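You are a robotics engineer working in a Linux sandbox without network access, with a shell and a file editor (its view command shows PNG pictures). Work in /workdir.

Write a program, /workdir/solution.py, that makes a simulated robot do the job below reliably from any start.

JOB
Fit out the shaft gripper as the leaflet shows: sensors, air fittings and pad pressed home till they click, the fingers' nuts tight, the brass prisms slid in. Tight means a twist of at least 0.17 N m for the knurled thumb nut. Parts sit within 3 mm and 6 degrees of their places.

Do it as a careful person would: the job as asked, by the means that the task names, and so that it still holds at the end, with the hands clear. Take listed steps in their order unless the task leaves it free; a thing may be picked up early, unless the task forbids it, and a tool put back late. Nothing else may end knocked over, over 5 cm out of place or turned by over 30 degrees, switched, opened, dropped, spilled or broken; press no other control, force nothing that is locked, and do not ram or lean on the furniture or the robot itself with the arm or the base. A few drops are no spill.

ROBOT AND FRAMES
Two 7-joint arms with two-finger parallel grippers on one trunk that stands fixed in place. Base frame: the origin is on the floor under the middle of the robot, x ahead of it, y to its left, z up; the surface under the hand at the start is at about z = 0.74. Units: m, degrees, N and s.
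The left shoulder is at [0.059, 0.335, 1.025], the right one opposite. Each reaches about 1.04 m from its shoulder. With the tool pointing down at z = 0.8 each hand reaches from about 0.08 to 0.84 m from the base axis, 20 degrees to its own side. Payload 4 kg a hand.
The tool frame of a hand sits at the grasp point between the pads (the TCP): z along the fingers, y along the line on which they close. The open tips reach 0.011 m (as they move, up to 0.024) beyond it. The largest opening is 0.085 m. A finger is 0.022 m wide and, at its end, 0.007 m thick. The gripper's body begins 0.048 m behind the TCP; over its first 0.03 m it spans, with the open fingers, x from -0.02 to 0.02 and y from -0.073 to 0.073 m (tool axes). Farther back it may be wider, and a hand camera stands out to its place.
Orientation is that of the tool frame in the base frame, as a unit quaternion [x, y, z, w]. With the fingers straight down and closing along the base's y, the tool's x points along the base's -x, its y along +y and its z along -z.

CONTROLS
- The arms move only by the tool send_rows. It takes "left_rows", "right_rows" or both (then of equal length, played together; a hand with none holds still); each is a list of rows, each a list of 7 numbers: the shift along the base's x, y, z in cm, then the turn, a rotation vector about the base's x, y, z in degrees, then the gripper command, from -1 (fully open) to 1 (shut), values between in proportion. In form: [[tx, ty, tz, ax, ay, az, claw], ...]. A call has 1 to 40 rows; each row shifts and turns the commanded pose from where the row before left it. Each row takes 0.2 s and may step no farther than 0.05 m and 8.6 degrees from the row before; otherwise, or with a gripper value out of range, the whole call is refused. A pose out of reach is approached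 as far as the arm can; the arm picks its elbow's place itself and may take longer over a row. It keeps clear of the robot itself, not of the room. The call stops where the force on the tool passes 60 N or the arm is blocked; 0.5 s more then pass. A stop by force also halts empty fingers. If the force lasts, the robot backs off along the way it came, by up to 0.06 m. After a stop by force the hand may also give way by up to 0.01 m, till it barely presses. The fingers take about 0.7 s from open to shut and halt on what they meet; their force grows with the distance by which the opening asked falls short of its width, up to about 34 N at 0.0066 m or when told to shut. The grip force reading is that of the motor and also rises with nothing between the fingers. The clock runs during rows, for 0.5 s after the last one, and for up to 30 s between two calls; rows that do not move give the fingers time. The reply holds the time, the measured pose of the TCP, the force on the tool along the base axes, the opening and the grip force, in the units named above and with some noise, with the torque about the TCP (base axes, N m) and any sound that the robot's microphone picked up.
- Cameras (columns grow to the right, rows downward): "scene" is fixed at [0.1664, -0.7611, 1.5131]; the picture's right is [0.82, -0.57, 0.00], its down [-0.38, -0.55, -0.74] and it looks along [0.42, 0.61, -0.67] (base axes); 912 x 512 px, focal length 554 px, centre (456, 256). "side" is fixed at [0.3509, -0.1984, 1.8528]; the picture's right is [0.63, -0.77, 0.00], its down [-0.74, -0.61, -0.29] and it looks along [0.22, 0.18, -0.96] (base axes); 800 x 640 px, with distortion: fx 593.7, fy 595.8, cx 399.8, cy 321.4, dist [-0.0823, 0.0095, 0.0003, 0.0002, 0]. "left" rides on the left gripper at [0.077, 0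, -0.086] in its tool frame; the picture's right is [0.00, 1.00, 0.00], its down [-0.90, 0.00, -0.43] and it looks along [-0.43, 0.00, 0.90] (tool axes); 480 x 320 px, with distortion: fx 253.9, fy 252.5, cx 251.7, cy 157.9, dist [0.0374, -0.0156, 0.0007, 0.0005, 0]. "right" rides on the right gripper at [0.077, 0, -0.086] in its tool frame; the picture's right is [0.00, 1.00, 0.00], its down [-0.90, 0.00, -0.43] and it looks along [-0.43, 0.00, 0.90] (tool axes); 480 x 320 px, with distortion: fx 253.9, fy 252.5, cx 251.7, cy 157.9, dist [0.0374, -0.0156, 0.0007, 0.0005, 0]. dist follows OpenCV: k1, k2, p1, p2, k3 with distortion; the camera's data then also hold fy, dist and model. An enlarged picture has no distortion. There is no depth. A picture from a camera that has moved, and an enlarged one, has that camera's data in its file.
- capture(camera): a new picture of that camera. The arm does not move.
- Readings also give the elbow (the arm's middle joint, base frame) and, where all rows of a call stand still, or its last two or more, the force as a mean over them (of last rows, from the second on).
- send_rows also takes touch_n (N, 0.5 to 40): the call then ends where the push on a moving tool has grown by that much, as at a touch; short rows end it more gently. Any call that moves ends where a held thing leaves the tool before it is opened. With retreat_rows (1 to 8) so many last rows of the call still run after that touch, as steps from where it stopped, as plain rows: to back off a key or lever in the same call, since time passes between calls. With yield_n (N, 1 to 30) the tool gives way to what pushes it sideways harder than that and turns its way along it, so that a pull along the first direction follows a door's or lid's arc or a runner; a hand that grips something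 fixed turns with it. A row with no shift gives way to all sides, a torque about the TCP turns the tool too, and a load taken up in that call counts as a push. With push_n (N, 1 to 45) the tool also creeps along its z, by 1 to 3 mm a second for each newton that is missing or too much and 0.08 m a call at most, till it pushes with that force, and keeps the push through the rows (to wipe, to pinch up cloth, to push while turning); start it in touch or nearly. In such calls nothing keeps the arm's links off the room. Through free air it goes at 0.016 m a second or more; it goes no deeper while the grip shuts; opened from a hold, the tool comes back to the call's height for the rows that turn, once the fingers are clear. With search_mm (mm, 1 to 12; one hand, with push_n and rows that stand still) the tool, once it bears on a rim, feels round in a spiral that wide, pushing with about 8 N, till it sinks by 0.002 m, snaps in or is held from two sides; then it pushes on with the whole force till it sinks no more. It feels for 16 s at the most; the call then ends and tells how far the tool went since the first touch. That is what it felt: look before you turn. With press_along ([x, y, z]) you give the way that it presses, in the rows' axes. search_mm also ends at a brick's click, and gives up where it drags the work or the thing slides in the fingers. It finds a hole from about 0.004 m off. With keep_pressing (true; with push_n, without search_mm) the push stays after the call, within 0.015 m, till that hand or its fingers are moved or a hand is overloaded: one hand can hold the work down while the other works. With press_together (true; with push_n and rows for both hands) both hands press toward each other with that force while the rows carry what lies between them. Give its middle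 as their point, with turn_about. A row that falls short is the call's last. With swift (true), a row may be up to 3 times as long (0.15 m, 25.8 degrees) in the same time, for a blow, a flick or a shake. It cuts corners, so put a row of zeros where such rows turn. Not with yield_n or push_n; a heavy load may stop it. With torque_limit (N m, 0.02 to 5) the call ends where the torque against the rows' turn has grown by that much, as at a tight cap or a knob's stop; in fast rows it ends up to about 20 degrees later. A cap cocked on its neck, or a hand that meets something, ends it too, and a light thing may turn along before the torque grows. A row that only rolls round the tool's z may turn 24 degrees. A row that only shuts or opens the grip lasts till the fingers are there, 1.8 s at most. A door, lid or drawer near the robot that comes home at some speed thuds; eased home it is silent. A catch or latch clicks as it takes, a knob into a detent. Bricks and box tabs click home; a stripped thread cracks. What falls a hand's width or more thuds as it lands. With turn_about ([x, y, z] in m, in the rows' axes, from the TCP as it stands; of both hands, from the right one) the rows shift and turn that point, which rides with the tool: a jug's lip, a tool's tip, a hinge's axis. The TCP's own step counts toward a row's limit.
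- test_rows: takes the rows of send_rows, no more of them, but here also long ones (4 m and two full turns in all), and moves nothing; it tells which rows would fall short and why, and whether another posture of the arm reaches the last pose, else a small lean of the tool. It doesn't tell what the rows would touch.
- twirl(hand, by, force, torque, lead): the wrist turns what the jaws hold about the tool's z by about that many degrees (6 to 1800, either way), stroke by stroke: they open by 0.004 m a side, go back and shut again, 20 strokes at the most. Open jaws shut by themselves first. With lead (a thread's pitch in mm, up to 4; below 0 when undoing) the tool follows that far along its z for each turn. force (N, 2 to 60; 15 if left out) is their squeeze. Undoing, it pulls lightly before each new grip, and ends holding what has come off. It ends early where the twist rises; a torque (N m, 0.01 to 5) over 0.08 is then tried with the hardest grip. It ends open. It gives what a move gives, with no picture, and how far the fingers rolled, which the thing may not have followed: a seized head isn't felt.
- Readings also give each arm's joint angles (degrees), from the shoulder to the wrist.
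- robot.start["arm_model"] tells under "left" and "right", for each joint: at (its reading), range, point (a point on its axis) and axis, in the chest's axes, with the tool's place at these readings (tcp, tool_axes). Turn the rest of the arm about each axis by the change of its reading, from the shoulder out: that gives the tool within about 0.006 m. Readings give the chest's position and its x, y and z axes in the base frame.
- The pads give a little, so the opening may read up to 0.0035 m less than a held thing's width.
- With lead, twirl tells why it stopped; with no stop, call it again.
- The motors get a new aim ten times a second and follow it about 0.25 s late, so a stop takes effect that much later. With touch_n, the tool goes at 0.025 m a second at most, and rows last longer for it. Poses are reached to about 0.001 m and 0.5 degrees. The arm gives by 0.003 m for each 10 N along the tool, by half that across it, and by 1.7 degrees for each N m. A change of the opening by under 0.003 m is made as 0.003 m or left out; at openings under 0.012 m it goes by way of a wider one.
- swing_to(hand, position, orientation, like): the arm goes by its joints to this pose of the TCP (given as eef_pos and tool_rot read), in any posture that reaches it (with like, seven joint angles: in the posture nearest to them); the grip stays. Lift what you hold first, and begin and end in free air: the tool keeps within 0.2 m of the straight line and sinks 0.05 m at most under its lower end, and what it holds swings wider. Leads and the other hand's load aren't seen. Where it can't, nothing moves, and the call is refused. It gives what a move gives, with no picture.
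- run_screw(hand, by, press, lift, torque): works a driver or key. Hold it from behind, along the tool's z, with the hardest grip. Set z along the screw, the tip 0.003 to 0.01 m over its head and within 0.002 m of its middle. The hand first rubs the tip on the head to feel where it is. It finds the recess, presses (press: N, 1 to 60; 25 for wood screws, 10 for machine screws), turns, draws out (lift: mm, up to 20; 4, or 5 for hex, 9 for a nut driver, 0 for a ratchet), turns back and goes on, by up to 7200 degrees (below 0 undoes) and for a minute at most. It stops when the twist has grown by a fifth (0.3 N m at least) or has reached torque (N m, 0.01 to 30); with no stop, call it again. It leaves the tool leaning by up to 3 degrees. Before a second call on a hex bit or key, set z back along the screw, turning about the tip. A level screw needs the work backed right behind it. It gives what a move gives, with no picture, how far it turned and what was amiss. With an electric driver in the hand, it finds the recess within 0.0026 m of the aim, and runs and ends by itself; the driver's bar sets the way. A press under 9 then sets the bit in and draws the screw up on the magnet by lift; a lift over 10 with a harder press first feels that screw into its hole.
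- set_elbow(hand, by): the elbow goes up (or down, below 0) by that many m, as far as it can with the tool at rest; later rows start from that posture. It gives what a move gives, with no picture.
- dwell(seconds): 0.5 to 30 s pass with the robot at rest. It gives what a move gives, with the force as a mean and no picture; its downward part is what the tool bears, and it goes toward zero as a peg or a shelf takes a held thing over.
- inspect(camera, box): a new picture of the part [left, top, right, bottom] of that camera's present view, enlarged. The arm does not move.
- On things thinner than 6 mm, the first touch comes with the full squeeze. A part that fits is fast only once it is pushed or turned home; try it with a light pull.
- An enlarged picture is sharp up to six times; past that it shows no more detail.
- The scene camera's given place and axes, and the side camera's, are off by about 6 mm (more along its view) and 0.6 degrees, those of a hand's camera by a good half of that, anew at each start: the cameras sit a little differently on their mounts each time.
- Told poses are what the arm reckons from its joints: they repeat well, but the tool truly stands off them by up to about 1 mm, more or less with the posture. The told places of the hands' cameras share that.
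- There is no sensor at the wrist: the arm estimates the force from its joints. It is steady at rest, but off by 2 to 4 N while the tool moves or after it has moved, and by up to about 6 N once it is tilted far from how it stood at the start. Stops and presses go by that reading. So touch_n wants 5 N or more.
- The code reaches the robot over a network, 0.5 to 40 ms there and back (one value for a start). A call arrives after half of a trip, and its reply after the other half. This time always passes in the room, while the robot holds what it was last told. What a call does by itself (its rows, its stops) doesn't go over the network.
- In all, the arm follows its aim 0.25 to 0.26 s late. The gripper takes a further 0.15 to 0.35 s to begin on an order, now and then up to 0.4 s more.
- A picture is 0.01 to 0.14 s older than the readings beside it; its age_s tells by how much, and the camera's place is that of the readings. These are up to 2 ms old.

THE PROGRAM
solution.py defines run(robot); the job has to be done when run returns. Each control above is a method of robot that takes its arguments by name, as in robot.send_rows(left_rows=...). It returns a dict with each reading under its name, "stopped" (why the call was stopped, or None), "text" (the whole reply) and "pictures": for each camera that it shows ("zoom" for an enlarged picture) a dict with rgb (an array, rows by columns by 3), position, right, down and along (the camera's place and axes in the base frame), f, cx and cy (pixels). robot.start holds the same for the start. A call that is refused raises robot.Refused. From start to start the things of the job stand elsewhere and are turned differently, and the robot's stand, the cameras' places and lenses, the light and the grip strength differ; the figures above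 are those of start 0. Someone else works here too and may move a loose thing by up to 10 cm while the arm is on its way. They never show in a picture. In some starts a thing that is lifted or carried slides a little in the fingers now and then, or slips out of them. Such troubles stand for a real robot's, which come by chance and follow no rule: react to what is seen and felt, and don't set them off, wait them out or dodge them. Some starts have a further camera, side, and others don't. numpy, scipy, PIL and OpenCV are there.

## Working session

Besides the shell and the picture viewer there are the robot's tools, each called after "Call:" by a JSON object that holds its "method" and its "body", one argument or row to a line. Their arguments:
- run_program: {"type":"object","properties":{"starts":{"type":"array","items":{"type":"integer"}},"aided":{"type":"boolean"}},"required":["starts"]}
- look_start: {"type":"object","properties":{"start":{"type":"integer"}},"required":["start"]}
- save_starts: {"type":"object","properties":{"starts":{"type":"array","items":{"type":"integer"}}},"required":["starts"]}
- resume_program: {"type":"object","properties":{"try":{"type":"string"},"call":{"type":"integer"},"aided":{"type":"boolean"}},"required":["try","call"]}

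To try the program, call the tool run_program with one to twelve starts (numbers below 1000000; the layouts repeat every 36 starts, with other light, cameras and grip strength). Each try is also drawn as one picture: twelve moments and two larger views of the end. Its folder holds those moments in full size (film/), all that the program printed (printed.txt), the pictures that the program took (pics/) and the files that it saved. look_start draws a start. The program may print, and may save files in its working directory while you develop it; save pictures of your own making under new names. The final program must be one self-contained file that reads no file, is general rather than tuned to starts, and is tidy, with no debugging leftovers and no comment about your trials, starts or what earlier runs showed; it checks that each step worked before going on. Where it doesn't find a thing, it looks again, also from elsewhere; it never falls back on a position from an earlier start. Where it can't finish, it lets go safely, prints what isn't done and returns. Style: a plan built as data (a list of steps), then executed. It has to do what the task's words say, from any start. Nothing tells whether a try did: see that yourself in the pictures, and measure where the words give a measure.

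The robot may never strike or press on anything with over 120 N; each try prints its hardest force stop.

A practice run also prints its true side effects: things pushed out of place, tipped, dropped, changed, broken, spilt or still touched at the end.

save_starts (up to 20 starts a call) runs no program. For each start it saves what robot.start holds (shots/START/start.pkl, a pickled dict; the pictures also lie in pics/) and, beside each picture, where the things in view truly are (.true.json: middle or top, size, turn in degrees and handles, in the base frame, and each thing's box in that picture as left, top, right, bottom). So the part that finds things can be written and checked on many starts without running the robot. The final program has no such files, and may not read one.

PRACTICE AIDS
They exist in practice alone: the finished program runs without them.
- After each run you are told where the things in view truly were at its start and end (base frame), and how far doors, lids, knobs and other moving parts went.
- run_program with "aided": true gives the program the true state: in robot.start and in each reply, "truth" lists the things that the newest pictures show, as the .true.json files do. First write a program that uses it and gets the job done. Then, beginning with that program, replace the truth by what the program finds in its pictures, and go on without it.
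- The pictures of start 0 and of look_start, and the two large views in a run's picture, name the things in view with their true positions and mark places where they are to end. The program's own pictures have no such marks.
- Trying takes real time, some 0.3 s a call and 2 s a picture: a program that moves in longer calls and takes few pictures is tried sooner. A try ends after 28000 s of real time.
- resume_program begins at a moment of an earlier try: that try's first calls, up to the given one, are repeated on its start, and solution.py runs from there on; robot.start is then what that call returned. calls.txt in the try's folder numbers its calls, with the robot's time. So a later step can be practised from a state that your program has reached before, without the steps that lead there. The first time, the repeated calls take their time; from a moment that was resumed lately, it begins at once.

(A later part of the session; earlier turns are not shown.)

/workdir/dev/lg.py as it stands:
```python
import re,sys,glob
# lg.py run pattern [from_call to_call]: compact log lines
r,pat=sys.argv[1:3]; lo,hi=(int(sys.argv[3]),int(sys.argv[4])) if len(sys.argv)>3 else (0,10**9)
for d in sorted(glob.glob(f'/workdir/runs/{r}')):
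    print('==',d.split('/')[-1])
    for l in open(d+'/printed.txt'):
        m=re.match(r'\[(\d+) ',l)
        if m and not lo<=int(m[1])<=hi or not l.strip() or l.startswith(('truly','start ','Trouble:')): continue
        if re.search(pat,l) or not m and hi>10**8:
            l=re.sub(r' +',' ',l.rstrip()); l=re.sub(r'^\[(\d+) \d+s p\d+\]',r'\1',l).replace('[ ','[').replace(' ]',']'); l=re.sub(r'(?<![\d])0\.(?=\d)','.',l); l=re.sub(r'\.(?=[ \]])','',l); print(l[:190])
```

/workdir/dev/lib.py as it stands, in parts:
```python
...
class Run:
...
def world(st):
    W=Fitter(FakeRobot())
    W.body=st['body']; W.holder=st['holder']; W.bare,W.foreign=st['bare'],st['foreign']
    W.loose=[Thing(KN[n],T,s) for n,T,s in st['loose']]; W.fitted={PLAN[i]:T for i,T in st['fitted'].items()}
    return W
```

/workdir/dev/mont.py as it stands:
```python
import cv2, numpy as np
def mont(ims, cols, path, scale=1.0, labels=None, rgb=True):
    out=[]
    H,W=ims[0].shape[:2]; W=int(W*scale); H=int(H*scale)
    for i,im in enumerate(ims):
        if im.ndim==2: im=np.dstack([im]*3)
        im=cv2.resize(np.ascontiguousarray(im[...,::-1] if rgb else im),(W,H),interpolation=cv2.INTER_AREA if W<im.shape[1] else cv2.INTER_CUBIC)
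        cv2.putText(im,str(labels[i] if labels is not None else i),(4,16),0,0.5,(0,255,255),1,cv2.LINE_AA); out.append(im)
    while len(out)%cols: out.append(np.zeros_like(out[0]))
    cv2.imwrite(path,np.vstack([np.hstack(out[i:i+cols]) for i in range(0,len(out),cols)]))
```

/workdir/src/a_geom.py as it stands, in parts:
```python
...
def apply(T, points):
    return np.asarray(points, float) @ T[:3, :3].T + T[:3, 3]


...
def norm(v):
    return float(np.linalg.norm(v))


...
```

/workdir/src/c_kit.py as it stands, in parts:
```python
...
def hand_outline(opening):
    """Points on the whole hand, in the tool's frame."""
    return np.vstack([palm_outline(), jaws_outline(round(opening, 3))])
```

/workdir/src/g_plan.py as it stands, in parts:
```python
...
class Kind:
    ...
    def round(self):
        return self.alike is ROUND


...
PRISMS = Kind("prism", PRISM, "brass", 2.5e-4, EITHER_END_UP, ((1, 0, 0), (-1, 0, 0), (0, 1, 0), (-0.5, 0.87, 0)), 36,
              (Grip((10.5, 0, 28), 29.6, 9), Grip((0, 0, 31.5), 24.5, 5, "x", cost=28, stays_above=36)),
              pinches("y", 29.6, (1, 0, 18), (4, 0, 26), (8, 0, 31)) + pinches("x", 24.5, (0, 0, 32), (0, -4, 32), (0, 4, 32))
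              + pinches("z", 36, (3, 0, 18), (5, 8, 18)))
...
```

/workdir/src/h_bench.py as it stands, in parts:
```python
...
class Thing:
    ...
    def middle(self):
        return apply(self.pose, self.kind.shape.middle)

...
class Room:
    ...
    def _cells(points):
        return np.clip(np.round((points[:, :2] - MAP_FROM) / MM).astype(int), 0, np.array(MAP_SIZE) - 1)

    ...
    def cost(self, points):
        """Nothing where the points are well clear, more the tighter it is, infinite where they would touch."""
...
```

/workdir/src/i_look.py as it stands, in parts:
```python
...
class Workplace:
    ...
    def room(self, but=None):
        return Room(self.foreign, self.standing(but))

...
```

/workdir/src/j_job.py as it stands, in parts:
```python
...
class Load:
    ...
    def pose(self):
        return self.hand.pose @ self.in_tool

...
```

```bash
cd /workdir; cat src/e_find.py
```

```text
# ---------------------------------------------------------------- finding things in a picture

def colour_maps(view):
    """For each colour of the kit, how well each pixel has it (0 to 1)."""
    if view.maps is None:
        rgb = cv2.GaussianBlur(view.rgb, (0, 0), 0.7)
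        hue, sat, value = cv2.split(cv2.cvtColor(rgb / 255, cv2.COLOR_RGB2HSV))
        greenness = (rgb[..., 1] - rgb[..., 0]) / (rgb[..., 1] + 10)

        def tint(low, high, saturation):
            off = np.abs(wrap(hue - (low + high) / 2)) - (high - low) / 2
            return ramp(off, 5, 0) * ramp(sat, saturation - 0.1, saturation) * ramp(value, 0.08, 0.14)

        green = tint(85, 190, 0.12) * ramp(greenness, 0.04, 0.1)
        light = value / (np.median(value[green > 0.5]) if (green > 0.5).mean() > 0.1 else 0.55)
        plain = ramp(sat * value, 0.2, 0.12)
        view.maps = {
            "green": green,
            "red": tint(-22, 9, 0.42),
            "orange": tint(10, 32, 0.45),
            "brown": tint(10, 40, 0.3) * ramp(light, 1.6, 1.3),
            "wood": tint(20, 45, 0.25),
            "brass": np.maximum(tint(37, 75, 0.32), ramp(value, 0.88, 0.96)),
            "blue": tint(200, 245, 0.4),
            "black": plain * np.maximum(ramp(light, 0.42, 0.3), ramp(light, 0.85, 0.7) * ramp(greenness, 0.12, 0.06)),
            "metal": plain * ramp(light, 0.6, 0.8) * ramp(greenness, 0.11, 0.06)}
    return view.maps


def coloured_spots(view, T, skin, covers):
    """Pixels at which a surface should show a telling colour, and those colours. Upright metal mirrors the bench."""
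    rows, colours = skin
    points = apply(T, rows[:, :3])
    telling = (colours != "steel") & ((colours != "metal") | (rows[:, 3:] @ T[2, :3] > 0.8))
    telling &= view.unhidden(points, covers)
    return view.project(points[telling]), colours[telling]


def colour_agreement(view, shape, T, covers):
    pixels, colours = coloured_spots(view, T, shape.skin_seen_from(apply(inverse(T), view.eye)), covers)
    maps = colour_maps(view)
    return (sum(lookup(maps[c], pixels[colours == c]).sum() for c in set(colours)) + 1) / (len(colours) + 2)


def depth_inside(mask):
    return cv2.distanceTransform(np.uint8(mask), cv2.DIST_L2, 5)


def unexplained(view, known, widest):
    """The pixels that belong neither to the jaws, nor to known things, nor to something over widest pixels across."""
    wide = depth_inside((colour_maps(view)["green"] < 0.4) & ~(view.covered(known) ^ view.covered())) > widest / 2
    return ~view.covered(known) & (depth_inside(~wide) > widest / 2 + 2)


def changed(view, earlier, known):
    """The pixels that show something new since an earlier picture from the same place, known things apart."""
    pixels = np.dstack(np.indices(view.rgb.shape[:2])[::-1])
    then = earlier.project(view.on_level(pixels.reshape(-1, 2), TABLE_Z)).reshape(pixels.shape)
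    gain = np.log((view.colours(pixels, 1.0) + 20) / (earlier.colours(then, 1.0) + 20.0))
    gain -= np.median(gain, axis=(0, 1))
    new = (np.abs(gain.mean(-1)) + 2 * np.ptp(gain, axis=-1) > 0.25) & (colour_maps(view)["green"] < 0.6)
    return cv2.morphologyEx(np.uint8(new & earlier.inside(then) & ~view.covered(known)), cv2.MORPH_OPEN, np.ones((3, 3))) > 0


def blobs(view, mask, z, smallest, largest):
    """Where the patches of a mask are, taken at height z, the largest first; sizes are areas in m^2."""
    count, _, stats, middles = cv2.connectedComponentsWithStats(np.uint8(mask))
    places = view.on_level(middles[1:], z) if count > 1 else np.zeros((0, 3))
    areas = stats[1:, cv2.CC_STAT_AREA] * (apply(inverse(view.camera), places)[:, 2] / view.f) ** 2
    wanted = (areas > smallest) & (areas < largest) & view.inside(middles[1:], 15)
    return places[wanted][np.argsort(-areas[wanted])]


class Matcher:
    """Slides a shape's outline and colours over a picture, shrunk to about a pixel a millimetre at one place."""

    def __init__(self, view, shape, place, radius, pixel):
        self.view, self.shape = view, shape
        per_metre = view.f / max(apply(inverse(view.camera), place)[2], 0.05)
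        self.shrink = min(1.0, 1 / (per_metre * pixel))
        self.span = max(1, int(radius * per_metre * self.shrink))
        rgb = cv2.GaussianBlur(self._small(view.rgb), (0, 0), 0.6)
        gy, gx = np.gradient(rgb, axis=(0, 1)) / (rgb.mean(2, keepdims=True) + 60)
        xx, xy, yy = (gx * gx).sum(2), (gx * gy).sum(2), (gy * gy).sum(2)
        strength, angle = ramp(np.sqrt(xx + yy), 0.02, 0.09), 0.5 * np.arctan2(2 * xy, xx - yy)
        maps = {c: self._small(m) for c, m in colour_maps(view).items()}
        for k in range(12):
            response = (strength * np.cos(angle - k * np.pi / 12) ** 8).astype(np.float32)
            maps[k] = cv2.GaussianBlur(cv2.dilate(response, np.ones((3, 3))), (0, 0), 1.0)
        self.layer = {key: i for i, key in enumerate(maps)}
        self.windows = np.lib.stride_tricks.sliding_window_view(
            np.array([np.pad(m, self.span + 1) for m in maps.values()]), (2 * self.span + 1,) * 2, axis=(1, 2))
        self.aspect = cache(lambda eye: (shape.edges_seen_from(np.array(eye), 3), shape.skin_seen_from(np.array(eye))))

    def _small(self, image):
        return cv2.resize(np.float32(image), None, fx=self.shrink, fy=self.shrink, interpolation=cv2.INTER_AREA)

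    def _slide(self, pixels, keys, count):
        chosen = np.linspace(0, len(keys) - 1, min(count, len(keys))).astype(int)
        u, v = ((pixels[chosen] + 0.5) * self.shrink).astype(int).T + 1
        return self.windows[[self.layer[key] for key in keys[chosen]], v, u].sum(0) / max(len(chosen), count / 4)

    def eye_for(self, T):
        return tuple(np.round(apply(inverse(T), self.view.eye), 4))

    def best_shift(self, T, covers):
        """How well the shape in this pose matches at best, and the pixel where its middle then is."""
        view = self.view
        samples, skin = self.aspect(self.eye_for(T))
        samples = samples[view.unhidden(apply(T, samples[:, :3]), covers)]
        at = view.project(apply(T, samples[:, :3]))
        run = view.project(apply(T, samples[:, :3] + MM * samples[:, 3:])) - at
        directions = np.round(np.arctan2(run[:, 0], -run[:, 1]) * 12 / np.pi).astype(int) % 12
        score = self._slide(at, directions, 120) + 0.6 * self._slide(*coloured_spots(view, T, skin, covers), 60)
        v, u = np.unravel_index(score.argmax(), score.shape)
        return score[v, u], view.project(apply(T, self.shape.middle)) + (np.array([u, v]) - self.span) / self.shrink


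@dataclass
class Found:
    pose: np.ndarray
    support: float      # the share of its visible edges that the pictures bear out
    colour: float       # the share of its visible surface that has the right colour
    in_sight: float     # the share of its edges that nothing hides
    length: float       # that of its visible edges, mm

    @property
    def score(self):
        return self.support * min(1.0, 0.3 + self.colour)

    @property
    def evidence(self):
        return (self.score - 0.35) * self.length


def best_of(fits):
    return max(fits, key=lambda found: found.score, default=NOTHING)


NOTHING = Found(np.eye(4), 0.0, 0.0, 0.0, 0.0)
SURE, LIKELY, PASSABLE, FAINT = 0.62, 0.48, 0.4, 0.33
ON_BENCH = (0.01, 0.01, 0.0004, 0.01, 0.01, 8)
ON_SOMETHING = (0.005, 0.005, 0.005, 0.01, 0.01, 5)
ON_SEAT = (4e-4, 4e-4, 0.004, 0.3, 0.3, 1)
FREE = (0.005, 0.005, 0.005, 5, 5, 5)
CLOSING_IN = (3, 2, 1, 0.6, 0.4)


def refine(views, shape, T, sigma, reaches, covers=(), axes=None):
    """Fits one thing to pictures. sigma: how far it may shift (m) and turn (degrees) along the given axes."""
    frame = pose(apply(T, shape.middle))
    if axes is not None:
        frame[:3, :3] = axes[:3, :3]
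    in_frame = inverse(frame) @ T

    def moved(x):
        return frame @ pose(x[:3], x[3:]) @ in_frame

    x, matches = fit_edges([(v, shape, covers) for v in views],
                           lambda x: [inverse(v.camera) @ moved(x) for v in views], sigma, reaches)
    return Found(moved(x), support_of(matches),
                 float(np.mean([colour_agreement(v, shape, moved(x), covers) for v in views])),
                 float(np.mean([m.in_sight for m in matches])), sum(m.length.sum() / m.scale for m in matches))


def best_matches(view, shape, attitudes, place, radius, covers, count, pixel):
    """The poses near a place in which a shape matches best. attitudes are those it may have, apart from x and y."""
    sight = view.project(place)
    if not view.inside(sight):
        return []

    def put(T, pixel_of_middle):
        middle = apply(T, shape.middle)
        return shifted(T, view.on_level(pixel_of_middle, middle[2])[0] - middle)

    matcher = Matcher(view, shape, place, radius, pixel)
    by_aspect = {}
    for _, at, T in sorted(((*matcher.best_shift(put(T, sight), covers), T) for T in attitudes), key=lambda r: -r[0]):
        by_aspect.setdefault(matcher.eye_for(put(T, sight)), put(T, at))
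    return list(by_aspect.values())[:count]


def recognise(view, shape, attitudes, place, radius, covers=(), sigma=ON_BENCH, pixel=MM):
    reaches = np.array([3, 2, 1.2, 0.8, 0.6]) * pixel / MM
    return best_of(refine([view], shape, T, sigma, reaches, covers)
                   for T in best_matches(view, shape, attitudes, place, radius, covers, 3, pixel))


def all_round(T, step):
    return [flat(0, 0, 0, yaw) @ T for yaw in np.arange(0, 359.9, step)]


def spot_body(view):
    """Where the body's four bright slides on their dark deck show best: its pose, up to a half turn."""
    cell, z = 0.004, TABLE_Z + SLIDE_TOP * MM
    xs, ys = np.arange(0.2, 1.1, cell), np.arange(-0.7, 0.7, cell)
    grid = np.stack([*np.meshgrid(xs, ys, indexing="ij"), np.full((len(xs), len(ys)), z)], axis=-1)
    maps, pixels = colour_maps(view), view.project(grid)
    contrast = (maps["metal"] - maps["black"]) * ~view.covered()
    plan_view = np.float32(lookup(np.float32(contrast), pixels) * view.inside(pixels))
    local = np.stack(np.meshgrid(*[np.arange(-34, 35) * cell] * 2, [0], indexing="ij"), axis=-1)[:, :, 0]
    best = (-1.0, None)
    for yaw in range(-90, 90, 3):
        x, y = np.abs(apply(flat(0, 0, 0, -yaw), local) / MM).transpose(2, 0, 1)[:2]
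        pattern = np.float32(2.0 * ((x > 20) & (x < 52) & (y > 30) & (y < 112)) - ((x < 58) & (y < 118)))
        _, score, _, (j, i) = cv2.minMaxLoc(cv2.matchTemplate(plan_view, pattern, cv2.TM_CCORR))
        score /= np.abs(pattern).sum()
        if score > best[0]:
            best = (score, flat(xs[i + 34], ys[j + 34], TABLE_Z, yaw))
    return best[1]


# ---------------------------------------------------------------- finding a part that may lie any way up

@cache
def any_way_up(is_round):
    spins = {tilt: 1 if is_round else max(1, round(24 * np.sin(np.radians(tilt)))) for tilt in range(0, 181, 15)}
    return [T for tilt, count in spins.items() for spin in all_round(np.eye(4), 360 / count)
            for T in all_round(pose(rotvec=(0, tilt, 0)) @ spin, 15)]


def sunk(shape, T, things):
    """How deep a shape would be in the bench or in other things; below 0 it would float."""
    points = apply(T, shape.skin[0][::3, :3])
    depths = [other.depth_of(apply(inverse(P), points)) for other, P in things
              if norm(apply(P, other.middle) - apply(T, shape.middle)) < other.radius + shape.radius]
    return max([TABLE_Z - points[:, 2].min()] + depths)


def levelled(kind, T):
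    """A part's pose, turned about its middle to the nearest attitude in which it rests on something level."""
    ups = [(T @ turn)[:3, :3] @ rest[2, :3] for turn in kind.alike for rest in rests_of(kind)]
    up = max(ups, key=lambda u: u[2])
    if kind.round:
        axis, tilt = T[:3, 2], angle_between(up, T[:3, 2])
        return turned(T, unit(np.cross(UP, axis)) * (tilt - tilt_of(T)), apply(T, kind.shape.middle))
    return turned(T, least_turn(up, UP), apply(T, kind.shape.middle))


def locate(views, kind, places, covers):
    """The best fit to several pictures of a part near one of some places."""
    shape = kind.shape
    pixel, reaches = shape.radius / 16, np.array([3, 2, 1.5, 1, 0.6])
    covers = [(other, T) for other, T in covers if norm(T[:3, 3] - places[0]) < other.radius + 0.12]

    def likeliest(fits, deepest):
        return sorted((f for f in fits if sunk(shape, f.pose, covers) < deepest), key=lambda f: -f.evidence)

    def jointly(poses, sigma=FREE):
        return (likeliest((refine(views, shape, T, sigma, reaches, covers) for T in poses), 0.005) + [NOTHING])[0]

    starts = []
    for view in views:
        guesses = []
        for place in places:
            there = [pose(place, least_turn(UP, view.eye - place)) @ T @ pose(-shape.middle) for T in any_way_up(kind.round)]
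            guesses += best_matches(view, shape, there, place, shape.radius + 0.005, (), 10 + len(there) // 200, pixel)
        for fit in likeliest((refine([view], shape, T, FREE, reaches * pixel / MM, covers) for T in guesses), 0.03)[:3]:
            ray = unit(apply(fit.pose, shape.middle) - view.eye)
            starts += [shifted(T, depth * MM * ray) for T in (fit.pose, levelled(kind, fit.pose)) for depth in range(-40, 41, 4)]
    best = jointly(T for T in starts if -0.008 < sunk(shape, T, covers) < 0.006)
    if best is NOTHING:
        return best
    best = jointly(turned(best.pose, (x, y, 0), apply(best.pose, shape.middle)) for x in (-8, 0, 8) for y in (-8, 0, 8))
    level = levelled(kind, best.pose)
    lowered = raised(level, TABLE_Z - apply(level, shape.corners)[:, 2].min())
    simpler = jointly([lowered], ON_BENCH), jointly([level], ON_SOMETHING)
    return next((fit for fit in simpler if fit.score > best.score - 0.04), best)
```

```bash
cd /workdir; dev/L 027 '|TROUBLE|DRAG|dragged' | cut -c1-160 | sed -n '150,260p' | grep -v "slipped out"; cat dev/t_left.py dev/t_dead.py
```

```text
627 STUDY 227 3 [.627 .125 .814] 90 .86 .93
674 DRAG finger left [.48 .183 .755] 90 [-.997 -.075] by [-.029 -.008] lean 0
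678 dragged [-28.5 -7.4 -.3] [3.1 -1.7 3.1]
839 STEPDONE 11 fallen left [] missing 1
876 STUDY 312 3 [.629 .045 .802] 64 .59 .81
893 STEPDONE 12 fallen left ['thumb nut'] missing 1
940 STEPDONE 13 fallen left ['thumb nut'] missing 0
940 TROUBLE no thumb nut is to be had
941 FAILED 14 fallen left ['thumb nut'] missing 0
1009 STEPDONE 15 fallen left ['thumb nut', 'prism'] missing 0
1061 STEPDONE 16 fallen left ['thumb nut', 'prism'] missing 0
1109 STEPDONE 17 fallen left ['thumb nut', 'prism'] missing 0
1109 DRAG prism left [.735 .044 .752] 90 [.458 -.889] by [-0 -.03] lean 15
1113 dragged [2.5 -27.9 21.9] [3.3 -.1 .9]
1118 DRAG prism left [.735 .044 .752] 90 [-.459 .889] by [-0 -.03] lean 15
1122 dragged [2 -27.3 22.7] [4.5 .2 -.1]
1127 DRAG prism right [.735 .044 .752] 90 [.458 -.889] by [-0 -.03] lean 30
1132 dragged [0 -29.5 18.7] [.7 2.3 .9]
1140 DRAG prism right [.734 .044 .752] 90 [-.458 .889] by [-0 -.03] lean 30
1144 dragged [1.9 -32.5 18.9] [1.6 1.1 -.2]
1152 DRAG prism left [.734 .044 .752] 90 [.459 -.889] by [-0 -.03] lean 45
1158 dragged [5.2 -31.1 43.7] [1.8 .3 -1.4]
1163 DRAG prism left [.735 .044 .752] 90 [.457 -.889] by [-0 -.03] lean 45
1167 dragged [4.5 -30.8 43.1] [2.2 -1 -1.4]
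1173 DRAG prism left [.735 .044 .752] 90 [.458 -.889] by [-0 -.03] lean 15
1177 dragged [1.8 -26.6 24.2] [5.1 1.6 1.7]
1182 DRAG prism left [.735 .044 .752] 90 [-.458 .889] by [-0 -.03] lean 15
1186 dragged [2.2 -8.3 27] [1 -2.1 .6]
1191 DRAG prism right [.735 .044 .752] 90 [-.457 .889] by [-0 -.03] lean 30
1196 dragged [1 -29.9 -.3] [2.1 1.9 1.6]
1204 DRAG prism right [.735 .014 .752] 90 [.46 -.888] by [-0 -.03] lean 30
1208 dragged [-.5 -29.5 6.6] [1.1 .1 1.7]
1216 DRAG prism left [.735 .014 .752] 90 [.46 -.888] by [-0 -.03] lean 15
1221 dragged [-6.4 -27.3 27.6] [1.6 -.7 -1]
1227 DRAG prism left [.736 .014 .752] 90 [-.459 .888] by [-0 -.03] lean 30
1231 dragged [2.3 -25 19.6] [6 3.3 -.9]
1232 FAILED 18 fallen left ['thumb nut'] missing 1
== 027_start75
95 DRAG pad right [.784 -.066 .752] 90 [.223 -.975] by [-.015 .026] lean 15
99 dragged [-13.5 26.2 -1.1] [1.8 -.5 5.1]
195 STUDY 93 2 [.711 -.139 .791] 0 .54 1.0
259 STUDY 115 2 [.729 -.109 .779] 14 .33 .84
269 STUDY 118 4 [.759 .057 .808] 90 .49 .98
269 DRAG sensor left [.759 .057 .808] 90 [.56 .828] by [.029 .008] lean 15
273 dragged [28.7 8.1 -3.8] [-1.6 -.4 .2]
294 STUDY 128 2 [.729 -.109 .779] 14 .32 .84
304 STUDY 131 4 [.76 .058 .808] 90 .47 .98
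324 STUDY 143 2 [.711 -.162 .765] 12 .35 .72
333 STUDY 146 2 [.735 -.109 .778] 11 .32 .83
344 STUDY 149 4 [.759 .058 .81] 90 .59 .99
424 STUDY 173 2 [.651 .146 .79] 0 .59 1.0
482 STUDY 192 1 [.612 .053 .75] 92 .51 1.0
556 STUDY 215 1 [.647 .122 .781] 96 .51 1.0
683 STUDY 255 4 [.762 .179 .848] 20 .76 .99
683 DRAG finger left [.762 .179 .848] 20 [-.067 -.336] by [-.029 -.008] lean 15
687 dragged [-28.5 -8.2 -2] [-.3 -.6 .3]
708 STUDY 266 3 [.754 .177 .848] 25 .79 .98
770 STUDY 288 2 [.689 .187 .802] 140 .22 .95
796 STUDY 302 1 [.586 .001 .762] 90 .71 1.0
855 STUDY 326 2 [.704 .145 .837] 14 .65 .99
855 DRAG finger left [.704 .145 .837] 14 [.008 -.235] by [-.029 -.008] lean 0
859 dragged [-28.8 -8.3 2.2] [.9 -.5 5.4]
880 STUDY 337 2 [.702 .144 .837] 14 .7 1.0
977 STOPPED  3 (left hand): the held thing left the tool
1063 STOPPED  3 (left hand): the held thing left the tool
1105 DRAG thumb nut left [.694 .327 .751] 67 [.013 -.921] by [-.026 -.015] lean 0
1109 dragged [-25.8 -15.4 0] [1 .3 0]
1216 TROUBLE the prism is no longer where it was
1233 DRAG prism right [.612 -.114 .754] 90 [-.102 -.995] by [-.029 .008] lean 0
1237 dragged [-28.4 7.8 -.2] [1.8 1.7 .1]
1302 STUDY 478 2 [.696 .123 .807] 90 .57 .96
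1322 STEPDONE 16 fallen left ['prism'] missing 0
1442 GIVE UP the prism does not go in
1451 TROUBLE the prism does not go in
1482 STEPDONE 17 fallen left ['prism'] missing 0
1482 TROUBLE no prism is to be had
1483 FAILED 18 fallen left ['prism'] missing 0
from lib import *
for a in sys.argv[1:]:
    r,si,step=a.split(':'); R=Run(r); st=R.SNAPS[int(si)]; W=world(st); W.search=lambda *a:False
    for t in W.loose:
        if t.fallen:
            print(r,t.kind.name,t.middle,apply(inverse(W.body),t.middle),round(tilt_of(t.pose)),'axis',t.pose[:3,2])
            t0=time.time(); d=plan_drag(W.hands,t,W.room(but=t)); print('  drag',d and (d[0].name,round(180-tilt_of(d[1])),d[2]),time.time()-t0)
    t0=time.time()
    m=W.choose(PLAN[int(step)])
    print(' ->',*((m.thing.kind.name,m.hand.name,round(m.cost),m.grasp.grip,round(180-tilt_of(m.start@m.grasp.tool)),round(180-tilt_of(m.goal@m.grasp.tool))) if m else ()),time.time()-t0)
from lib import *
ims=[]
for a in sys.argv[1:]:
    r,si,pic=a.split(':'); R=Run(r); st=R.SNAPS[int(si)]; W=world(st)
    t=[t for t in W.loose if t.fallen][0]; room=W.room()
    i,j=room._cells(t.middle[None])[0]; H=np.pad(room.heights,150)[i:i+300,j:j+300][::-1,::-1]
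    im=cv2.applyColorMap(np.uint8(np.clip(np.sqrt(H/.15)*255,0,255)),cv2.COLORMAP_TURBO); cv2.circle(im,(150,150),2,(255,255,255))
    ims.append(np.hstack([im,cv2.resize(cv2.imread(R.fs[int(pic)]),(450,300))]))
if len(ims)%2: ims.append(ims[0]*0)
cv2.imwrite('../v/a.png',np.vstack([np.hstack(ims[i:i+2]) for i in range(0,len(ims),2)]))
```

```bash
cd /workdir/dev; cat lib.py | head -50; python - <<'E'
from lib import *
R=Run('027_start74')
for i in list(range(1108,1116))+list(range(1152,1160))+list(range(1191,1198)):
    n,k,r=R.CALLS[i]
    h='left' if 'left_rows' in k else 'right'
    if n=='send_rows': print(i,h,len(k[h+'_rows']),np.round(np.sum(k[h+'_rows'],0)[:6],1),k.get('touch_n'),r[h+'_eef_pos'],r[h+'_wrist_force'],r['stopped'],[ (a,r[a]) for a in r if 'reach' in a])
    else: print(i,n)
E
```

```text
import os
os.environ['OMP_NUM_THREADS']=os.environ['OPENBLAS_NUM_THREADS']='1'
import pickle, time, glob, json, sys
exec(compile(''.join(open(f).read() for f in sorted(glob.glob('/workdir/src/[a-y]_*.py'))),'all','exec'))
from mont import mont
np.set_printoptions(suppress=True,linewidth=200,precision=3)
def draw(view,items,scale=1,covers=()):
    im=np.ascontiguousarray(view.rgb.astype(np.uint8)); im=cv2.resize(im,None,fx=scale,fy=scale,interpolation=cv2.INTER_CUBIC)
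    for shape,T in items:
        s=shape.edges_seen_from(apply(inverse(T),view.camera[:3,3])); P=apply(T,s[:,:3]); P=P[view.unhidden(P,covers)]; p=(view.project(P)+.5)*scale-.5
        for u,v in np.round(p).astype(int):
            if 0<=u<im.shape[1] and 0<=v<im.shape[0]: im[v,u]=(255,0,255)
    return im
def truth(s):
    seen={}
    for f in glob.glob(f'/workdir/shots/{s}/pics/*.true.json'):
        for t in json.load(open(f))['things']: seen[(t['name'],tuple(t['centre']))]=t
    return list(seen.values())
def note(*a): print(*a)
def keep(*a): pass
def delta(A,B): 
    D=inverse(A)@B; return np.round(np.r_[D[:3,3]*1000,Rotation.from_matrix(D[:3,:3]).as_rotvec(degrees=True)],1)+0
def wdelta(A,B): return np.round(np.r_[(B[:3,3]-A[:3,3])*1000,turn_between(A,B)],1)+0
KN={k.name:k for k in KINDS}
class Run:
    def __init__(s,r):
        s.d=glob.glob(f'/workdir/runs/{r}')[0]; s.LOG,_,s.SNAPS,s.KEPT,s.CALLS=pickle.load(open(s.d+'/log.pkl','rb'))
        s.fs=sorted(glob.glob(s.d+'/pics/*_zoom.png'),key=lambda f:int(os.path.basename(f).split('_')[0]))
    def view(s,n):
        h,p,tool,op,cam=s.LOG[n]; return View(dict(p,rgb=cv2.imread(s.fs[n])[...,::-1].copy()),tool,cam,op)
class FakeRobot:
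    class Refused(Exception): pass
    start={f'{h}_{k}':v for h in('left','right') for k,v in dict(eef_pos=(.4,0,1),tool_rot=(0,1,0,0),opening=.085,wrist_force=(0,0,0),ft_torque=(0,0,0)).items()}
    start.update({h+'_joint angles':[0]*7 for h in('left','right')})
    def capture(s,camera): return {'pictures':{camera:dict(rgb=np.zeros((320,480,3)),f=253.9,cx=251.7,cy=157.9)}}
def world(st):
    W=Fitter(FakeRobot())
    W.body=st['body']; W.holder=st['holder']; W.bare,W.foreign=st['bare'],st['foreign']
    W.loose=[Thing(KN[n],T,s) for n,T,s in st['loose']]; W.fitted={PLAN[i]:T for i,T in st['fitted'].items()}
    return W
1108 inspect
1109 left 1 [0. 0. 0. 0. 0. 0.] None [0.5953, 0.0895, 0.9147] [1.1, -0.3, 0.2] None []
1110 left 10 [ 13.9  -4.7 -10.5 -15.    0.7   0.1] None [0.736, 0.0437, 0.8159] [4.9, -1.0, 5.6] None []
1111 left 7 [-0.1 -0.1 -3.2 -0.  -0.6  0.1] 6.0 [0.7374, 0.045, 0.8136] [2.4, 0.7, -1.2] stopped in row 3 (left hand): the force on the tool changed by as much as was asked; the commanded pose now lies on the row's line, as far along as the tool got []
1112 left 7 [ 0.  -3.  -0.2  0.   0.   0. ] 18 [0.7371, 0.0149, 0.8117] [3.3, -0.1, 0.9] None []
1113 left 3 [-0.1  0.   3.   0.   0.   0. ] None [0.7366, 0.0147, 0.842] [1.6, -1.1, -1.5] None []
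1114 left 8 [-2.7  1.1  9.6 11.3 -7.   5.5] None [0.7096, 0.0257, 0.9378] [0.8, -0.9, -1.0] None []
1115 left 1 [0. 0. 0. 0. 0. 0.] None [0.7097, 0.0259, 0.938] [0.9, -1.0, -1.0] None []
1152 right 21 [-26.4 -51.8  13.3  -2.3   9.8 -27.1] None [0.4393, -0.5203, 1.0702] [2.0, 2.1, 0.6] None []
1153 swing_to
1154 left 1 [0. 0. 0. 0. 0. 0.] None [0.4399, 0.5207, 1.0702] [0.3, -0.3, 0.2] None []
1155 left 30 [ 29.4 -46.7 -26.3 -44.7  55.9 135.3] None [0.7387, 0.053, 0.8345] [6.0, -0.9, 31.2] None []
1156 left 11 [-0.5  0.  -5.3 -2.  -1.6 -0. ] 6.0 [0.7393, 0.0534, 0.833] [3.6, -0.7, -1.1] stopped in row 3 (left hand): the force on the tool changed by as much as was asked; the commanded pose now lies on the row's line, as far along as the tool got []
1157 left 7 [ 0.  -3.  -0.2  0.   0.   0. ] 18 [0.7393, 0.0223, 0.8308] [1.8, 0.3, -1.4] None []
1158 left 3 [0. 0. 3. 0. 0. 0.] None [0.7396, 0.0234, 0.8622] [2.4, 0.1, 0.0] None []
1159 left 28 [  -3.1    0.2    7.6   48.8  -75.9 -155.6] None [0.709, 0.0254, 0.9371] [1.5, -1.8, -0.3] None []
1191 left 21 [-27.   49.4  13.3   1.5   7.9  25.2] None [0.4401, 0.5202, 1.0707] [0.0, -0.9, -1.0] None []
1192 right 1 [0. 0. 0. 0. 0. 0.] None [0.4402, -0.52, 1.0698] [1.0, -0.6, -1.4] None []
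1193 right 25 [ 29.6  56.1 -26.   30.    3.6 -14.5] None [0.736, 0.0409, 0.8103] [0.0, 0.6, 1.0] None []
1194 right 6 [ 0.  -0.  -2.6  0.3  0.2  0. ] 6.0 [0.737, 0.041, 0.7902] [1.3, -0.2, 1.3] stopped in row 6 (right hand): the force on the tool changed by as much as was asked; the commanded pose now lies on the row's line, as far along as the tool got []
1195 right 7 [ 0.  -3.  -0.2  0.   0.   0. ] 18 [0.7373, 0.0109, 0.7899] [2.1, 1.9, 1.6] None []
1196 right 3 [0. 0. 3. 0. 0. 0.] None [0.7368, 0.0104, 0.8185] [1.7, 0.3, 0.7] None []
1197 right 13 [ -3.3  -1.2  11.8 -28.7 -21.4  37.7] None [0.7038, -0.0018, 0.9367] [1.3, 0.1, 0.4] None []
```

```bash
cd /workdir/dev; rm -f ../v/a.png; python lg.py '027_start74' '.' | awk '$1>=1113 && $1<=1128' | cut -c1-150; python - <<'E'
from lib import *
R=Run('027_start74')
print([(i,s['call'],s['pic']) for i,s in enumerate(R.SNAPS)][-5:])
E
```

```text
1113 dragged [2.5 -27.9 21.9] [3.3 -.1 .9]
1114 STEP slide a prism into the front right finger
1118 388 [.735 .044 .752] 90 .82
1118 DRAG prism left [.735 .044 .752] 90 [-.459 .889] by [-0 -.03] lean 15
1122 dragged [2 -27.3 22.7] [4.5 .2 -.1]
1123 STEP slide a prism into the front right finger
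1127 390 [.735 .044 .752] 90 .83
1127 DRAG prism right [.735 .044 .752] 90 [.458 -.889] by [-0 -.03] lean 30
[(16, 1009, 358), (17, 1061, 369), (18, 1109, 387), (19, 1232, 423), (20, 1238, 425)]
```

```bash
cd /workdir/dev; python - <<'E'
from lib import *
R=Run('027_start74'); st=R.SNAPS[18]; W=world(st)
t=[t for t in W.loose if t.kind is PRISMS][0]; room=W.room()
i,j=room._cells(t.middle[None])[0]; H=np.pad(room.heights,160)[i:i+320,j:j+320][::-1,::-1]
im=cv2.applyColorMap(np.uint8(np.clip(np.sqrt(H/.15)*255,0,255)),cv2.COLORMAP_TURBO); cv2.circle(im,(160,160),2,(255,255,255))
cv2.imwrite('../v/a.png',np.hstack([im]+[cv2.resize(cv2.imread(R.fs[p]),(480,320)) for p in (387,388)]))
E
```

```text
(no output)
```

View /workdir/v/a.png

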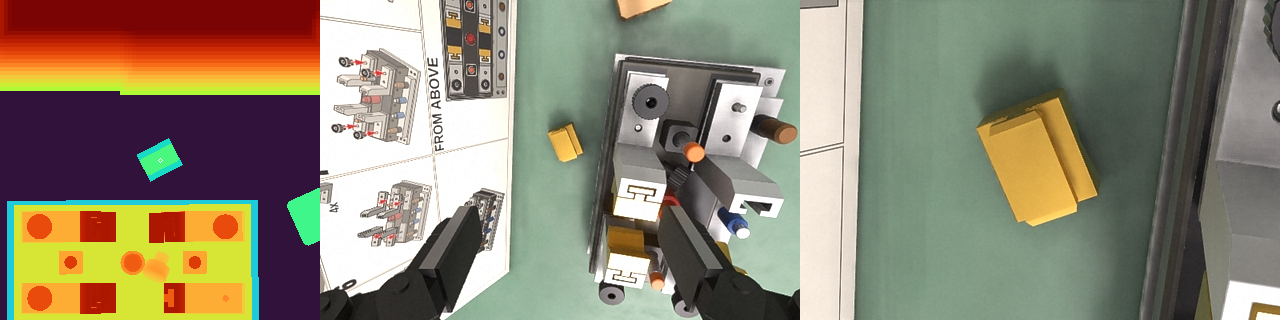

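```bash
cd /workdir/dev; sed -n '/^# ------.*hand\|^WIDEST/,$p' ../src/c_kit.py; python - <<'E'
from lib import *
R=Run('027_start74'); st=R.SNAPS[18]; W=world(st)
t=[t for t in W.loose if t.kind is PRISMS][0]; room=W.room(but=t)
for i in range(1108,1232):
    n,k,r=R.CALLS[i]
    if n!='send_rows': continue
    h='left' if 'left_rows' in k else 'right'
    if k.get('touch_n')==6 or norm(r[h+'_wrist_force'])>7:
        T=pose(r[h+'_eef_pos']); T[:3,:3]=Rotation.from_quat(r[h+'_tool_rot']).as_matrix()
        print(i,h,k.get('touch_n'),T[:3,3],'x',T[:3,0].round(2),'z',T[:3,2].round(2),r[h+'_wrist_force'],r[h+'_ft_torque'],room.cost(apply(T,hand_outline(0.))))
E
```

```text
WIDEST = 0.0853


def tip_depth(opening):
    """How far the jaws' tips reach beyond the TCP."""
    return np.sqrt(0.0575 ** 2 - (opening / 2 - 0.0057) ** 2) - 0.0327


def jaw_poses(opening):
    return [flat(0, 0, 0, yaw) @ pose((0, opening / 2 + 0.1 * MM, tip_depth(opening))) for yaw in (0, 180)]


def outside(shape):
    return np.vstack([shape.corners, shape.samples[:, :3], shape.skin[0][:, :3]])


@cache
def palm_outline():
    return outside(PALM)


@cache
def jaws_outline(opening):
    jaw = np.vstack([outside(JAW)[::2], outside(JAW_WITH_LINKS)] + [s.skin(0.005)[:, :3] for s in JAW_WITH_LINKS.solids])
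    return np.vstack([apply(T, jaw[jaw[:, 2] > -0.08]) for T in jaw_poses(opening)])


def hand_outline(opening):
    """Points on the whole hand, in the tool's frame."""
    return np.vstack([palm_outline(), jaws_outline(round(opening, 3))])
1110 left None [0.736 0.044 0.816] x [ 0.   -0.97  0.26] z [-0.01 -0.26 -0.97] [4.9, -1.0, 5.6] [0.27, 0.57, -0.02] 2.0
1111 left 6.0 [0.737 0.045 0.814] x [ 0.   -0.97  0.26] z [-0.01 -0.26 -0.97] [2.4, 0.7, -1.2] [-0.11, 0.13, -0.11] 0.0
1119 left None [0.736 0.043 0.816] x [-0.    0.96 -0.26] z [-0.01 -0.26 -0.96] [4.5, -1.4, 6.7] [0.3, 0.52, 0.01] 2.0
1120 left 6.0 [0.737 0.044 0.814] x [-0.01  0.96 -0.27] z [-0.02 -0.27 -0.96] [1.0, -1.2, -0.1] [0.15, -0.1, 0.08] 0.0
1130 right 6.0 [0.736 0.037 0.809] x [0.   0.86 0.51] z [-0.01  0.5  -0.86] [1.5, -2.5, 0.7] [0.07, 0.08, 0.15] 2.0
1141 right None [0.735 0.037 0.812] x [-0.   -0.87 -0.5 ] z [-0.    0.5  -0.87] [5.8, -1.0, 5.9] [-0.1, 0.77, 0.34] 2.0
1142 right 6.0 [0.735 0.036 0.809] x [-0.   -0.87 -0.5 ] z [-0.01  0.5  -0.87] [1.8, 1.4, -0.7] [-0.1, 0.42, 0.18] 2.0
1155 left None [0.739 0.053 0.835] x [-0.02  0.73 -0.68] z [-0.02 -0.68 -0.73] [6.0, -0.9, 31.2] [1.57, 2.0, -0.21] 0.0
1156 left 6.0 [0.739 0.053 0.833] x [-0.03  0.74 -0.67] z [-0.03 -0.68 -0.74] [3.6, -0.7, -1.1] [-0.14, 0.24, -0.25] 0.0
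1164 left None [0.739 0.053 0.834] x [ 0.02 -0.73  0.68] z [-0.02 -0.68 -0.73] [5.9, -0.5, 29.7] [1.43, 1.87, -0.14] 0.0
1165 left 6.0 [0.74  0.053 0.833] x [ 0.03 -0.73  0.68] z [-0.02 -0.68 -0.73] [2.5, -0.5, -2.2] [-0.07, 0.07, -0.11] 0.0
1174 left None [0.737 0.044 0.815] x [ 0.   -0.97  0.26] z [-0.01 -0.26 -0.97] [4.4, 1.0, 5.4] [-0.05, 0.52, 0.05] 2.0
1175 left 6.0 [0.736 0.045 0.815] x [ 0.   -0.96  0.26] z [-0.01 -0.26 -0.96] [1.7, 0.6, 2.1] [0.04, 0.14, 0.08] 2.0
1183 left None [0.736 0.043 0.816] x [ 0.    0.96 -0.26] z [-0.01 -0.26 -0.96] [4.4, -0.4, 7.1] [0.23, 0.65, -0.04] 2.0
1184 left 6.0 [0.736 0.044 0.815] x [ 0.    0.96 -0.26] z [-0.01 -0.26 -0.96] [2.0, 0.4, -0.6] [0.02, -0.05, -0.13] 2.0
1194 right 6.0 [0.737 0.041 0.79 ] x [0.71 0.61 0.35] z [-0.    0.5  -0.86] [1.3, -0.2, 1.3] [-0.14, 0.19, 0.17] 2.0
1206 right 6.0 [0.735 0.01  0.798] x [-0.01  0.87  0.5 ] z [-0.    0.5  -0.87] [0.7, -0.7, -0.1] [0.11, 0.12, 0.0] 2.0
1218 left None [0.736 0.014 0.82 ] x [-0.   -0.97  0.25] z [-0.01 -0.25 -0.97] [9.2, -3.8, 10.6] [0.56, 1.02, -0.07] 2.0
1219 left 6.0 [0.736 0.015 0.82 ] x [-0.   -0.97  0.26] z [-0.01 -0.26 -0.97] [2.0, 0.1, 1.2] [0.06, 0.12, -0.06] 2.0
1228 left None [0.738 0.021 0.815] x [-0.    0.87 -0.49] z [-0.01 -0.49 -0.87] [8.6, 0.5, 2.9] [0.02, 0.74, -0.33] 0.0
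1229 left 6.0 [0.737 0.02  0.809] x [ 0.    0.87 -0.5 ] z [-0.   -0.5  -0.87] [4.3, -0.8, -0.1] [0.12, 0.14, -0.19] 2.0
```

```bash
cd /workdir/dev; cat ../src/c_kit.py | sed -n '1,80p'; grep -n "JAW_WITH_LINKS\|PALM" ../src/*.py; sed -n '1,75p' ../src/b_shape.py
```

```text
# ---------------------------------------------------------------- the kit and the robot's jaws (mm)

# The body's frame: origin on the bench under the middle pin, x away from the air nipples, y along the slides.
ROW, STUD, DOWEL, SOCKET, NIPPLE = 36.0, 93.0, 67.0, 62.0, -82.0
DECK_TOP, SLIDE_TOP, MANIFOLD_TOP = 51.0, 60.0, 30.0
CORNERS = [(1, 1), (1, -1), (-1, 1), (-1, -1)]


def make_body():
    solids = [box(-99.2, 61.8, -125.5, 125.5, 0, 11.7, "metal"),
              box(-95.4, -68.6, -99.4, 99.4, 11.7, MANIFOLD_TOP, "metal"),
              box(-57.7, 57.7, -118.5, 118.5, 11.7, DECK_TOP, "black"),
              Lathe([(4.8, DECK_TOP), (4.8, 64.8), (3.8, 65.9)], "metal", sides=12)]
    for side in (-1, 1):
        solids.append(bevelled_post(0, side * SOCKET, 11.6, 11.6, 1.2, DECK_TOP, 74.5, "black"))
        solids += [Lathe([(3.9, MANIFOLD_TOP), (3.9, 41), (2.8, 42.1)], "brass", NIPPLE, side * y, 12)
                   for y in (25, 75)]
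    for sx, sy in CORNERS:
        solids += [box(sx * 20.4, sx * 51.55, sy * 30.35, sy * 111.6, DECK_TOP, SLIDE_TOP, "metal"),
                   Lathe([(3, SLIDE_TOP), (3, 81), (1.8, 82)], "metal", sx * ROW, sy * STUD, 12),
                   Lathe([(2.95, SLIDE_TOP), (2.95, 68.3), (1.9, 69.4)], "metal", sx * ROW, sy * DOWEL, 12)]
    return Shape(solids, [(0, side * SOCKET, 74.5, 7.05) for side in (-1, 1)], spacing=2.0)


def make_finger():
    solids = [box(-38.75, 38.75, -14.8, 14.8, 0, 12.1, "metal"),
              box(18.8, 38.75, -14.8, 14.8, 12.1, 36.2, "metal"),
              extrusion([(18.8, 36.2), (28.8, 36.2), (28.8, 72), (25.1, 72), (18.8, 62.2)], -14.8, 14.8, "metal")]
    for side in (-1, 1):
        solids += [box(28.8, 38.75, side * 9.4, side * 14.8, 36.2, 72, "metal"),
                   box(35.05, 38.75, side * 4.4, side * 9.4, 36.2, 72, "metal")]
    return Shape(solids, [(-22, 0, 12.1, 3.35), (3.9, 0, 12.1, 3.35)], spacing=1.2)


def make_prism():
    def tapered(xs, half, xs_end):
        return Solid([(x, s * half, z) for x in xs for s in (-1, 1) for z in (2.5, 33.5)]
                     + [(x, s * (half - 1.2), z) for x in xs_end for s in (-1, 1) for z in (0, 36)], "brass")

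    return Shape([extrusion([(-2.1, 0), (12.3, 0), (12.3, 4.5), (4.35, 18), (-2.1, 18)], -14.8, 14.8, "brass"),
                  extrusion([(-2.1, 36), (12.3, 36), (12.3, 31.5), (4.35, 18), (-2.1, 18)], -14.8, 14.8, "brass"),
                  tapered((-12.2, -6.8), 9, (-11, -8)), tapered((-8, -2.1), 4, (-8, -2.1))])


def make_jaw():
    """One pad of the robot's gripper: origin at the tip of its face, y outward."""
    outline = ((11, -37.5), (11, -3.4), (10, -1), (7.6, 0))
    return Shape([Solid([(s * x, y, z) for s in (-1, 1) for y in (0, 6.6) for x, z in outline], "black")], spacing=1.5)


BODY = make_body()
FINGER = make_finger()
PRISM = make_prism()
PAD = Shape([Lathe([(12, 0), (12, 29)], "red"), Lathe([(9, 29), (9, 41), (6, 44)], "red")])
SENSOR = Shape([Lathe([(5.2, 0), (6, 0.8), (6, 44.8)], "steel"), Lathe([(6, 44.8), (6, 53.3), (5.3, 54)], "orange")],
               [(0, 0, 44.8, 6)])
VALVE = Shape([Lathe([(9.5, 0), (9.5, 25)], "blue"), Lathe([(5.7, 25), (5.7, 36)], "steel")])
SILENCER = Shape([Lathe([(9.5, 0), (9.5, 15.1)], "black"), Lathe([(8.5, 15.1), (8.5, 38), (6.5, 41)], "brown")])
NUT = Shape([Lathe([(6.8, 0), (6.8, 13)], "black"), Lathe([(12.3, 13), (12.3, 24)], "black")],
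            [(0, 0, z, 4.05) for z in (0, 24)])
HOLDER = Shape([bevelled_post(0, 0, 54, 24, 3.5, 0, 23.5, "wood")], [(s * 28, 0, 23.5, 7.5) for s in (-1, 1)], 1.5)
JAW = make_jaw()
JAW_WITH_LINKS = Shape(JAW.solids + [
    box(-7.5, 7.5, 6.6, 13.2, -40, -6, "black", False),
    Solid([(s * x, y, z) for s in (-1, 1)
           for x, y, z in ((13.5, 1, -38), (13.5, 14, -37), (13.5, 31, -46), (20, 1, -62), (20, 38, -62),
                           (20, -8, -100), (20, 50, -100))], "black", False)], spacing=5.0)
PALM = Shape([Solid([(a * x, b * y, z) for a, b in CORNERS for x, y, z in ((20, 22, -48), (30, 43, -80), (38, 43, -100))],
                    "black"),
              Lathe([(46, -340), (46, -130), (38, -100)], "black", sides=12),
              box(-56, -34, -18, 18, -121, -85, "black"), box(38, 99, -15, 15, -118, -82, "black"),
              box(38, 78, -46, 46, -170, -130, "black")], spacing=5.0)

CAMERA_MOUNT = pose((0.077, 0, -0.086), (0, -25.5, 0)) @ flat(0, 0, 0, 90)
WIDEST = 0.0853


def tip_depth(opening):
../src/c_kit.py:65:JAW_WITH_LINKS = Shape(JAW.solids + [
../src/c_kit.py:70:PALM = Shape([Solid([(a * x, b * y, z) for a, b in CORNERS for x, y, z in ((20, 22, -48), (30, 43, -80), (38, 43, -100))],
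../src/c_kit.py:95:    return outside(PALM)
../src/c_kit.py:100:    jaw = np.vstack([outside(JAW)[::2], outside(JAW_WITH_LINKS)] + [s.skin(0.005)[:, :3] for s in JAW_WITH_LINKS.solids])
../src/d_fit.py:15:        self.covers = [(JAW_WITH_LINKS, tool @ jaw) for jaw in jaw_poses(opening)]


# ---------------------------------------------------------------- shapes made of convex solids

class Solid:
    """A convex solid: its corners, its face planes and its sharp edges."""

    def __init__(self, corners_mm, colour, edges=True):
        self.corners = np.asarray(corners_mm, float) * MM
        self.colour = colour
        hull = ConvexHull(self.corners)
        self.planes = np.unique(np.round(hull.equations, 7), axis=0)
        self.triangles, self.facing = self.corners[hull.simplices], hull.equations[:, :3]
        self.edges = []
        if edges:
            on = np.abs(self.corners @ self.planes[:, :3].T + self.planes[:, 3]) < 1e-6
            for i, j in itertools.combinations(hull.vertices, 2):
                normals = self.planes[on[i] & on[j], :3]
                if len(normals) > 1 and (normals @ normals.T).min() < 0.97:
                    self.edges.append((self.corners[i], self.corners[j]))

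    def skin(self, spacing):
        """Points spread over the surface with their normals, as rows of six numbers."""
        a, b, c = self.triangles.transpose(1, 0, 2)
        area = np.cumsum(np.linalg.norm(np.cross(b - a, c - a), axis=1)) / 2
        which = np.searchsorted(area, np.arange(spacing ** 2 / 2, area[-1], spacing ** 2))
        uv = np.outer(np.arange(1, len(which) + 1), (0.7549, 0.5698)) % 1
        uv = np.where(uv.sum(1, keepdims=True) > 1, 1 - uv, uv)
        return np.c_[a[which] + uv[:, :1] * (b - a)[which] + uv[:, 1:] * (c - a)[which], self.facing[which]]

    def distance(self, points):
        """Below 0 inside; outside, a lower bound of the distance."""
        return (points @ self.planes[:, :3].T + self.planes[:, 3]).max(-1)

    def hides(self, eye, points, grow):
        """Which of the points lie behind the solid, seen from the eye."""
        at_eye = self.planes[:, :3] @ eye + self.planes[:, 3] - grow
        rate = (points - eye) @ self.planes[:, :3].T
        rate[np.abs(rate) < 1e-12] = 1e-12
        cross = -at_eye / rate
        return np.where(rate < 0, cross, 0).max(1) < np.where(rate > 0, cross, 1).min(1)


def box(x0, x1, y0, y1, z0, z1, colour, edges=True):
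    return Solid(list(itertools.product((x0, x1), (y0, y1), (z0, z1))), colour, edges)


def extrusion(profile_xz, y0, y1, colour):
    return Solid([(x, y, z) for x, z in profile_xz for y in (y0, y1)], colour)


def bevelled_post(x, y, half_x, half_y, bevel, z0, z1, colour):
    outline = [(sx * a, sy * b) for sx in (-1, 1) for sy in (-1, 1)
               for a, b in ((half_x, half_y - bevel), (half_x - bevel, half_y))]
    return Solid([(x + a, y + b, z) for a, b in outline for z in (z0, z1)], colour)


class Lathe(Solid):
    """A convex turned solid about a vertical axis, from its (radius, height) profile."""

    def __init__(self, profile_mm, colour, x=0.0, y=0.0, sides=20):
        angles = np.arange(sides) * 2 * np.pi / sides
        super().__init__([(x + r * np.cos(a), y + r * np.sin(a), z) for r, z in profile_mm for a in angles],
                         colour, edges=False)
        self.axis = np.array([x, y]) * MM
        self.profile = np.asarray(profile_mm, float) * MM

    def outline(self, eye):
        """The straight parts of the silhouette, as pairs of end points."""
        to_eye = eye[:2] - self.axis
        for (r0, z0), (r1, z1) in zip(self.profile, self.profile[1:]):
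            cosine = (r0 + (r1 - r0) * (eye[2] - z0) / (z1 - z0)) / max(norm(to_eye), 1e-9)
            if abs(cosine) < 0.98:
                for side in (-1, 1):
                    a = np.arctan2(to_eye[1], to_eye[0]) + side * np.arccos(cosine)
```

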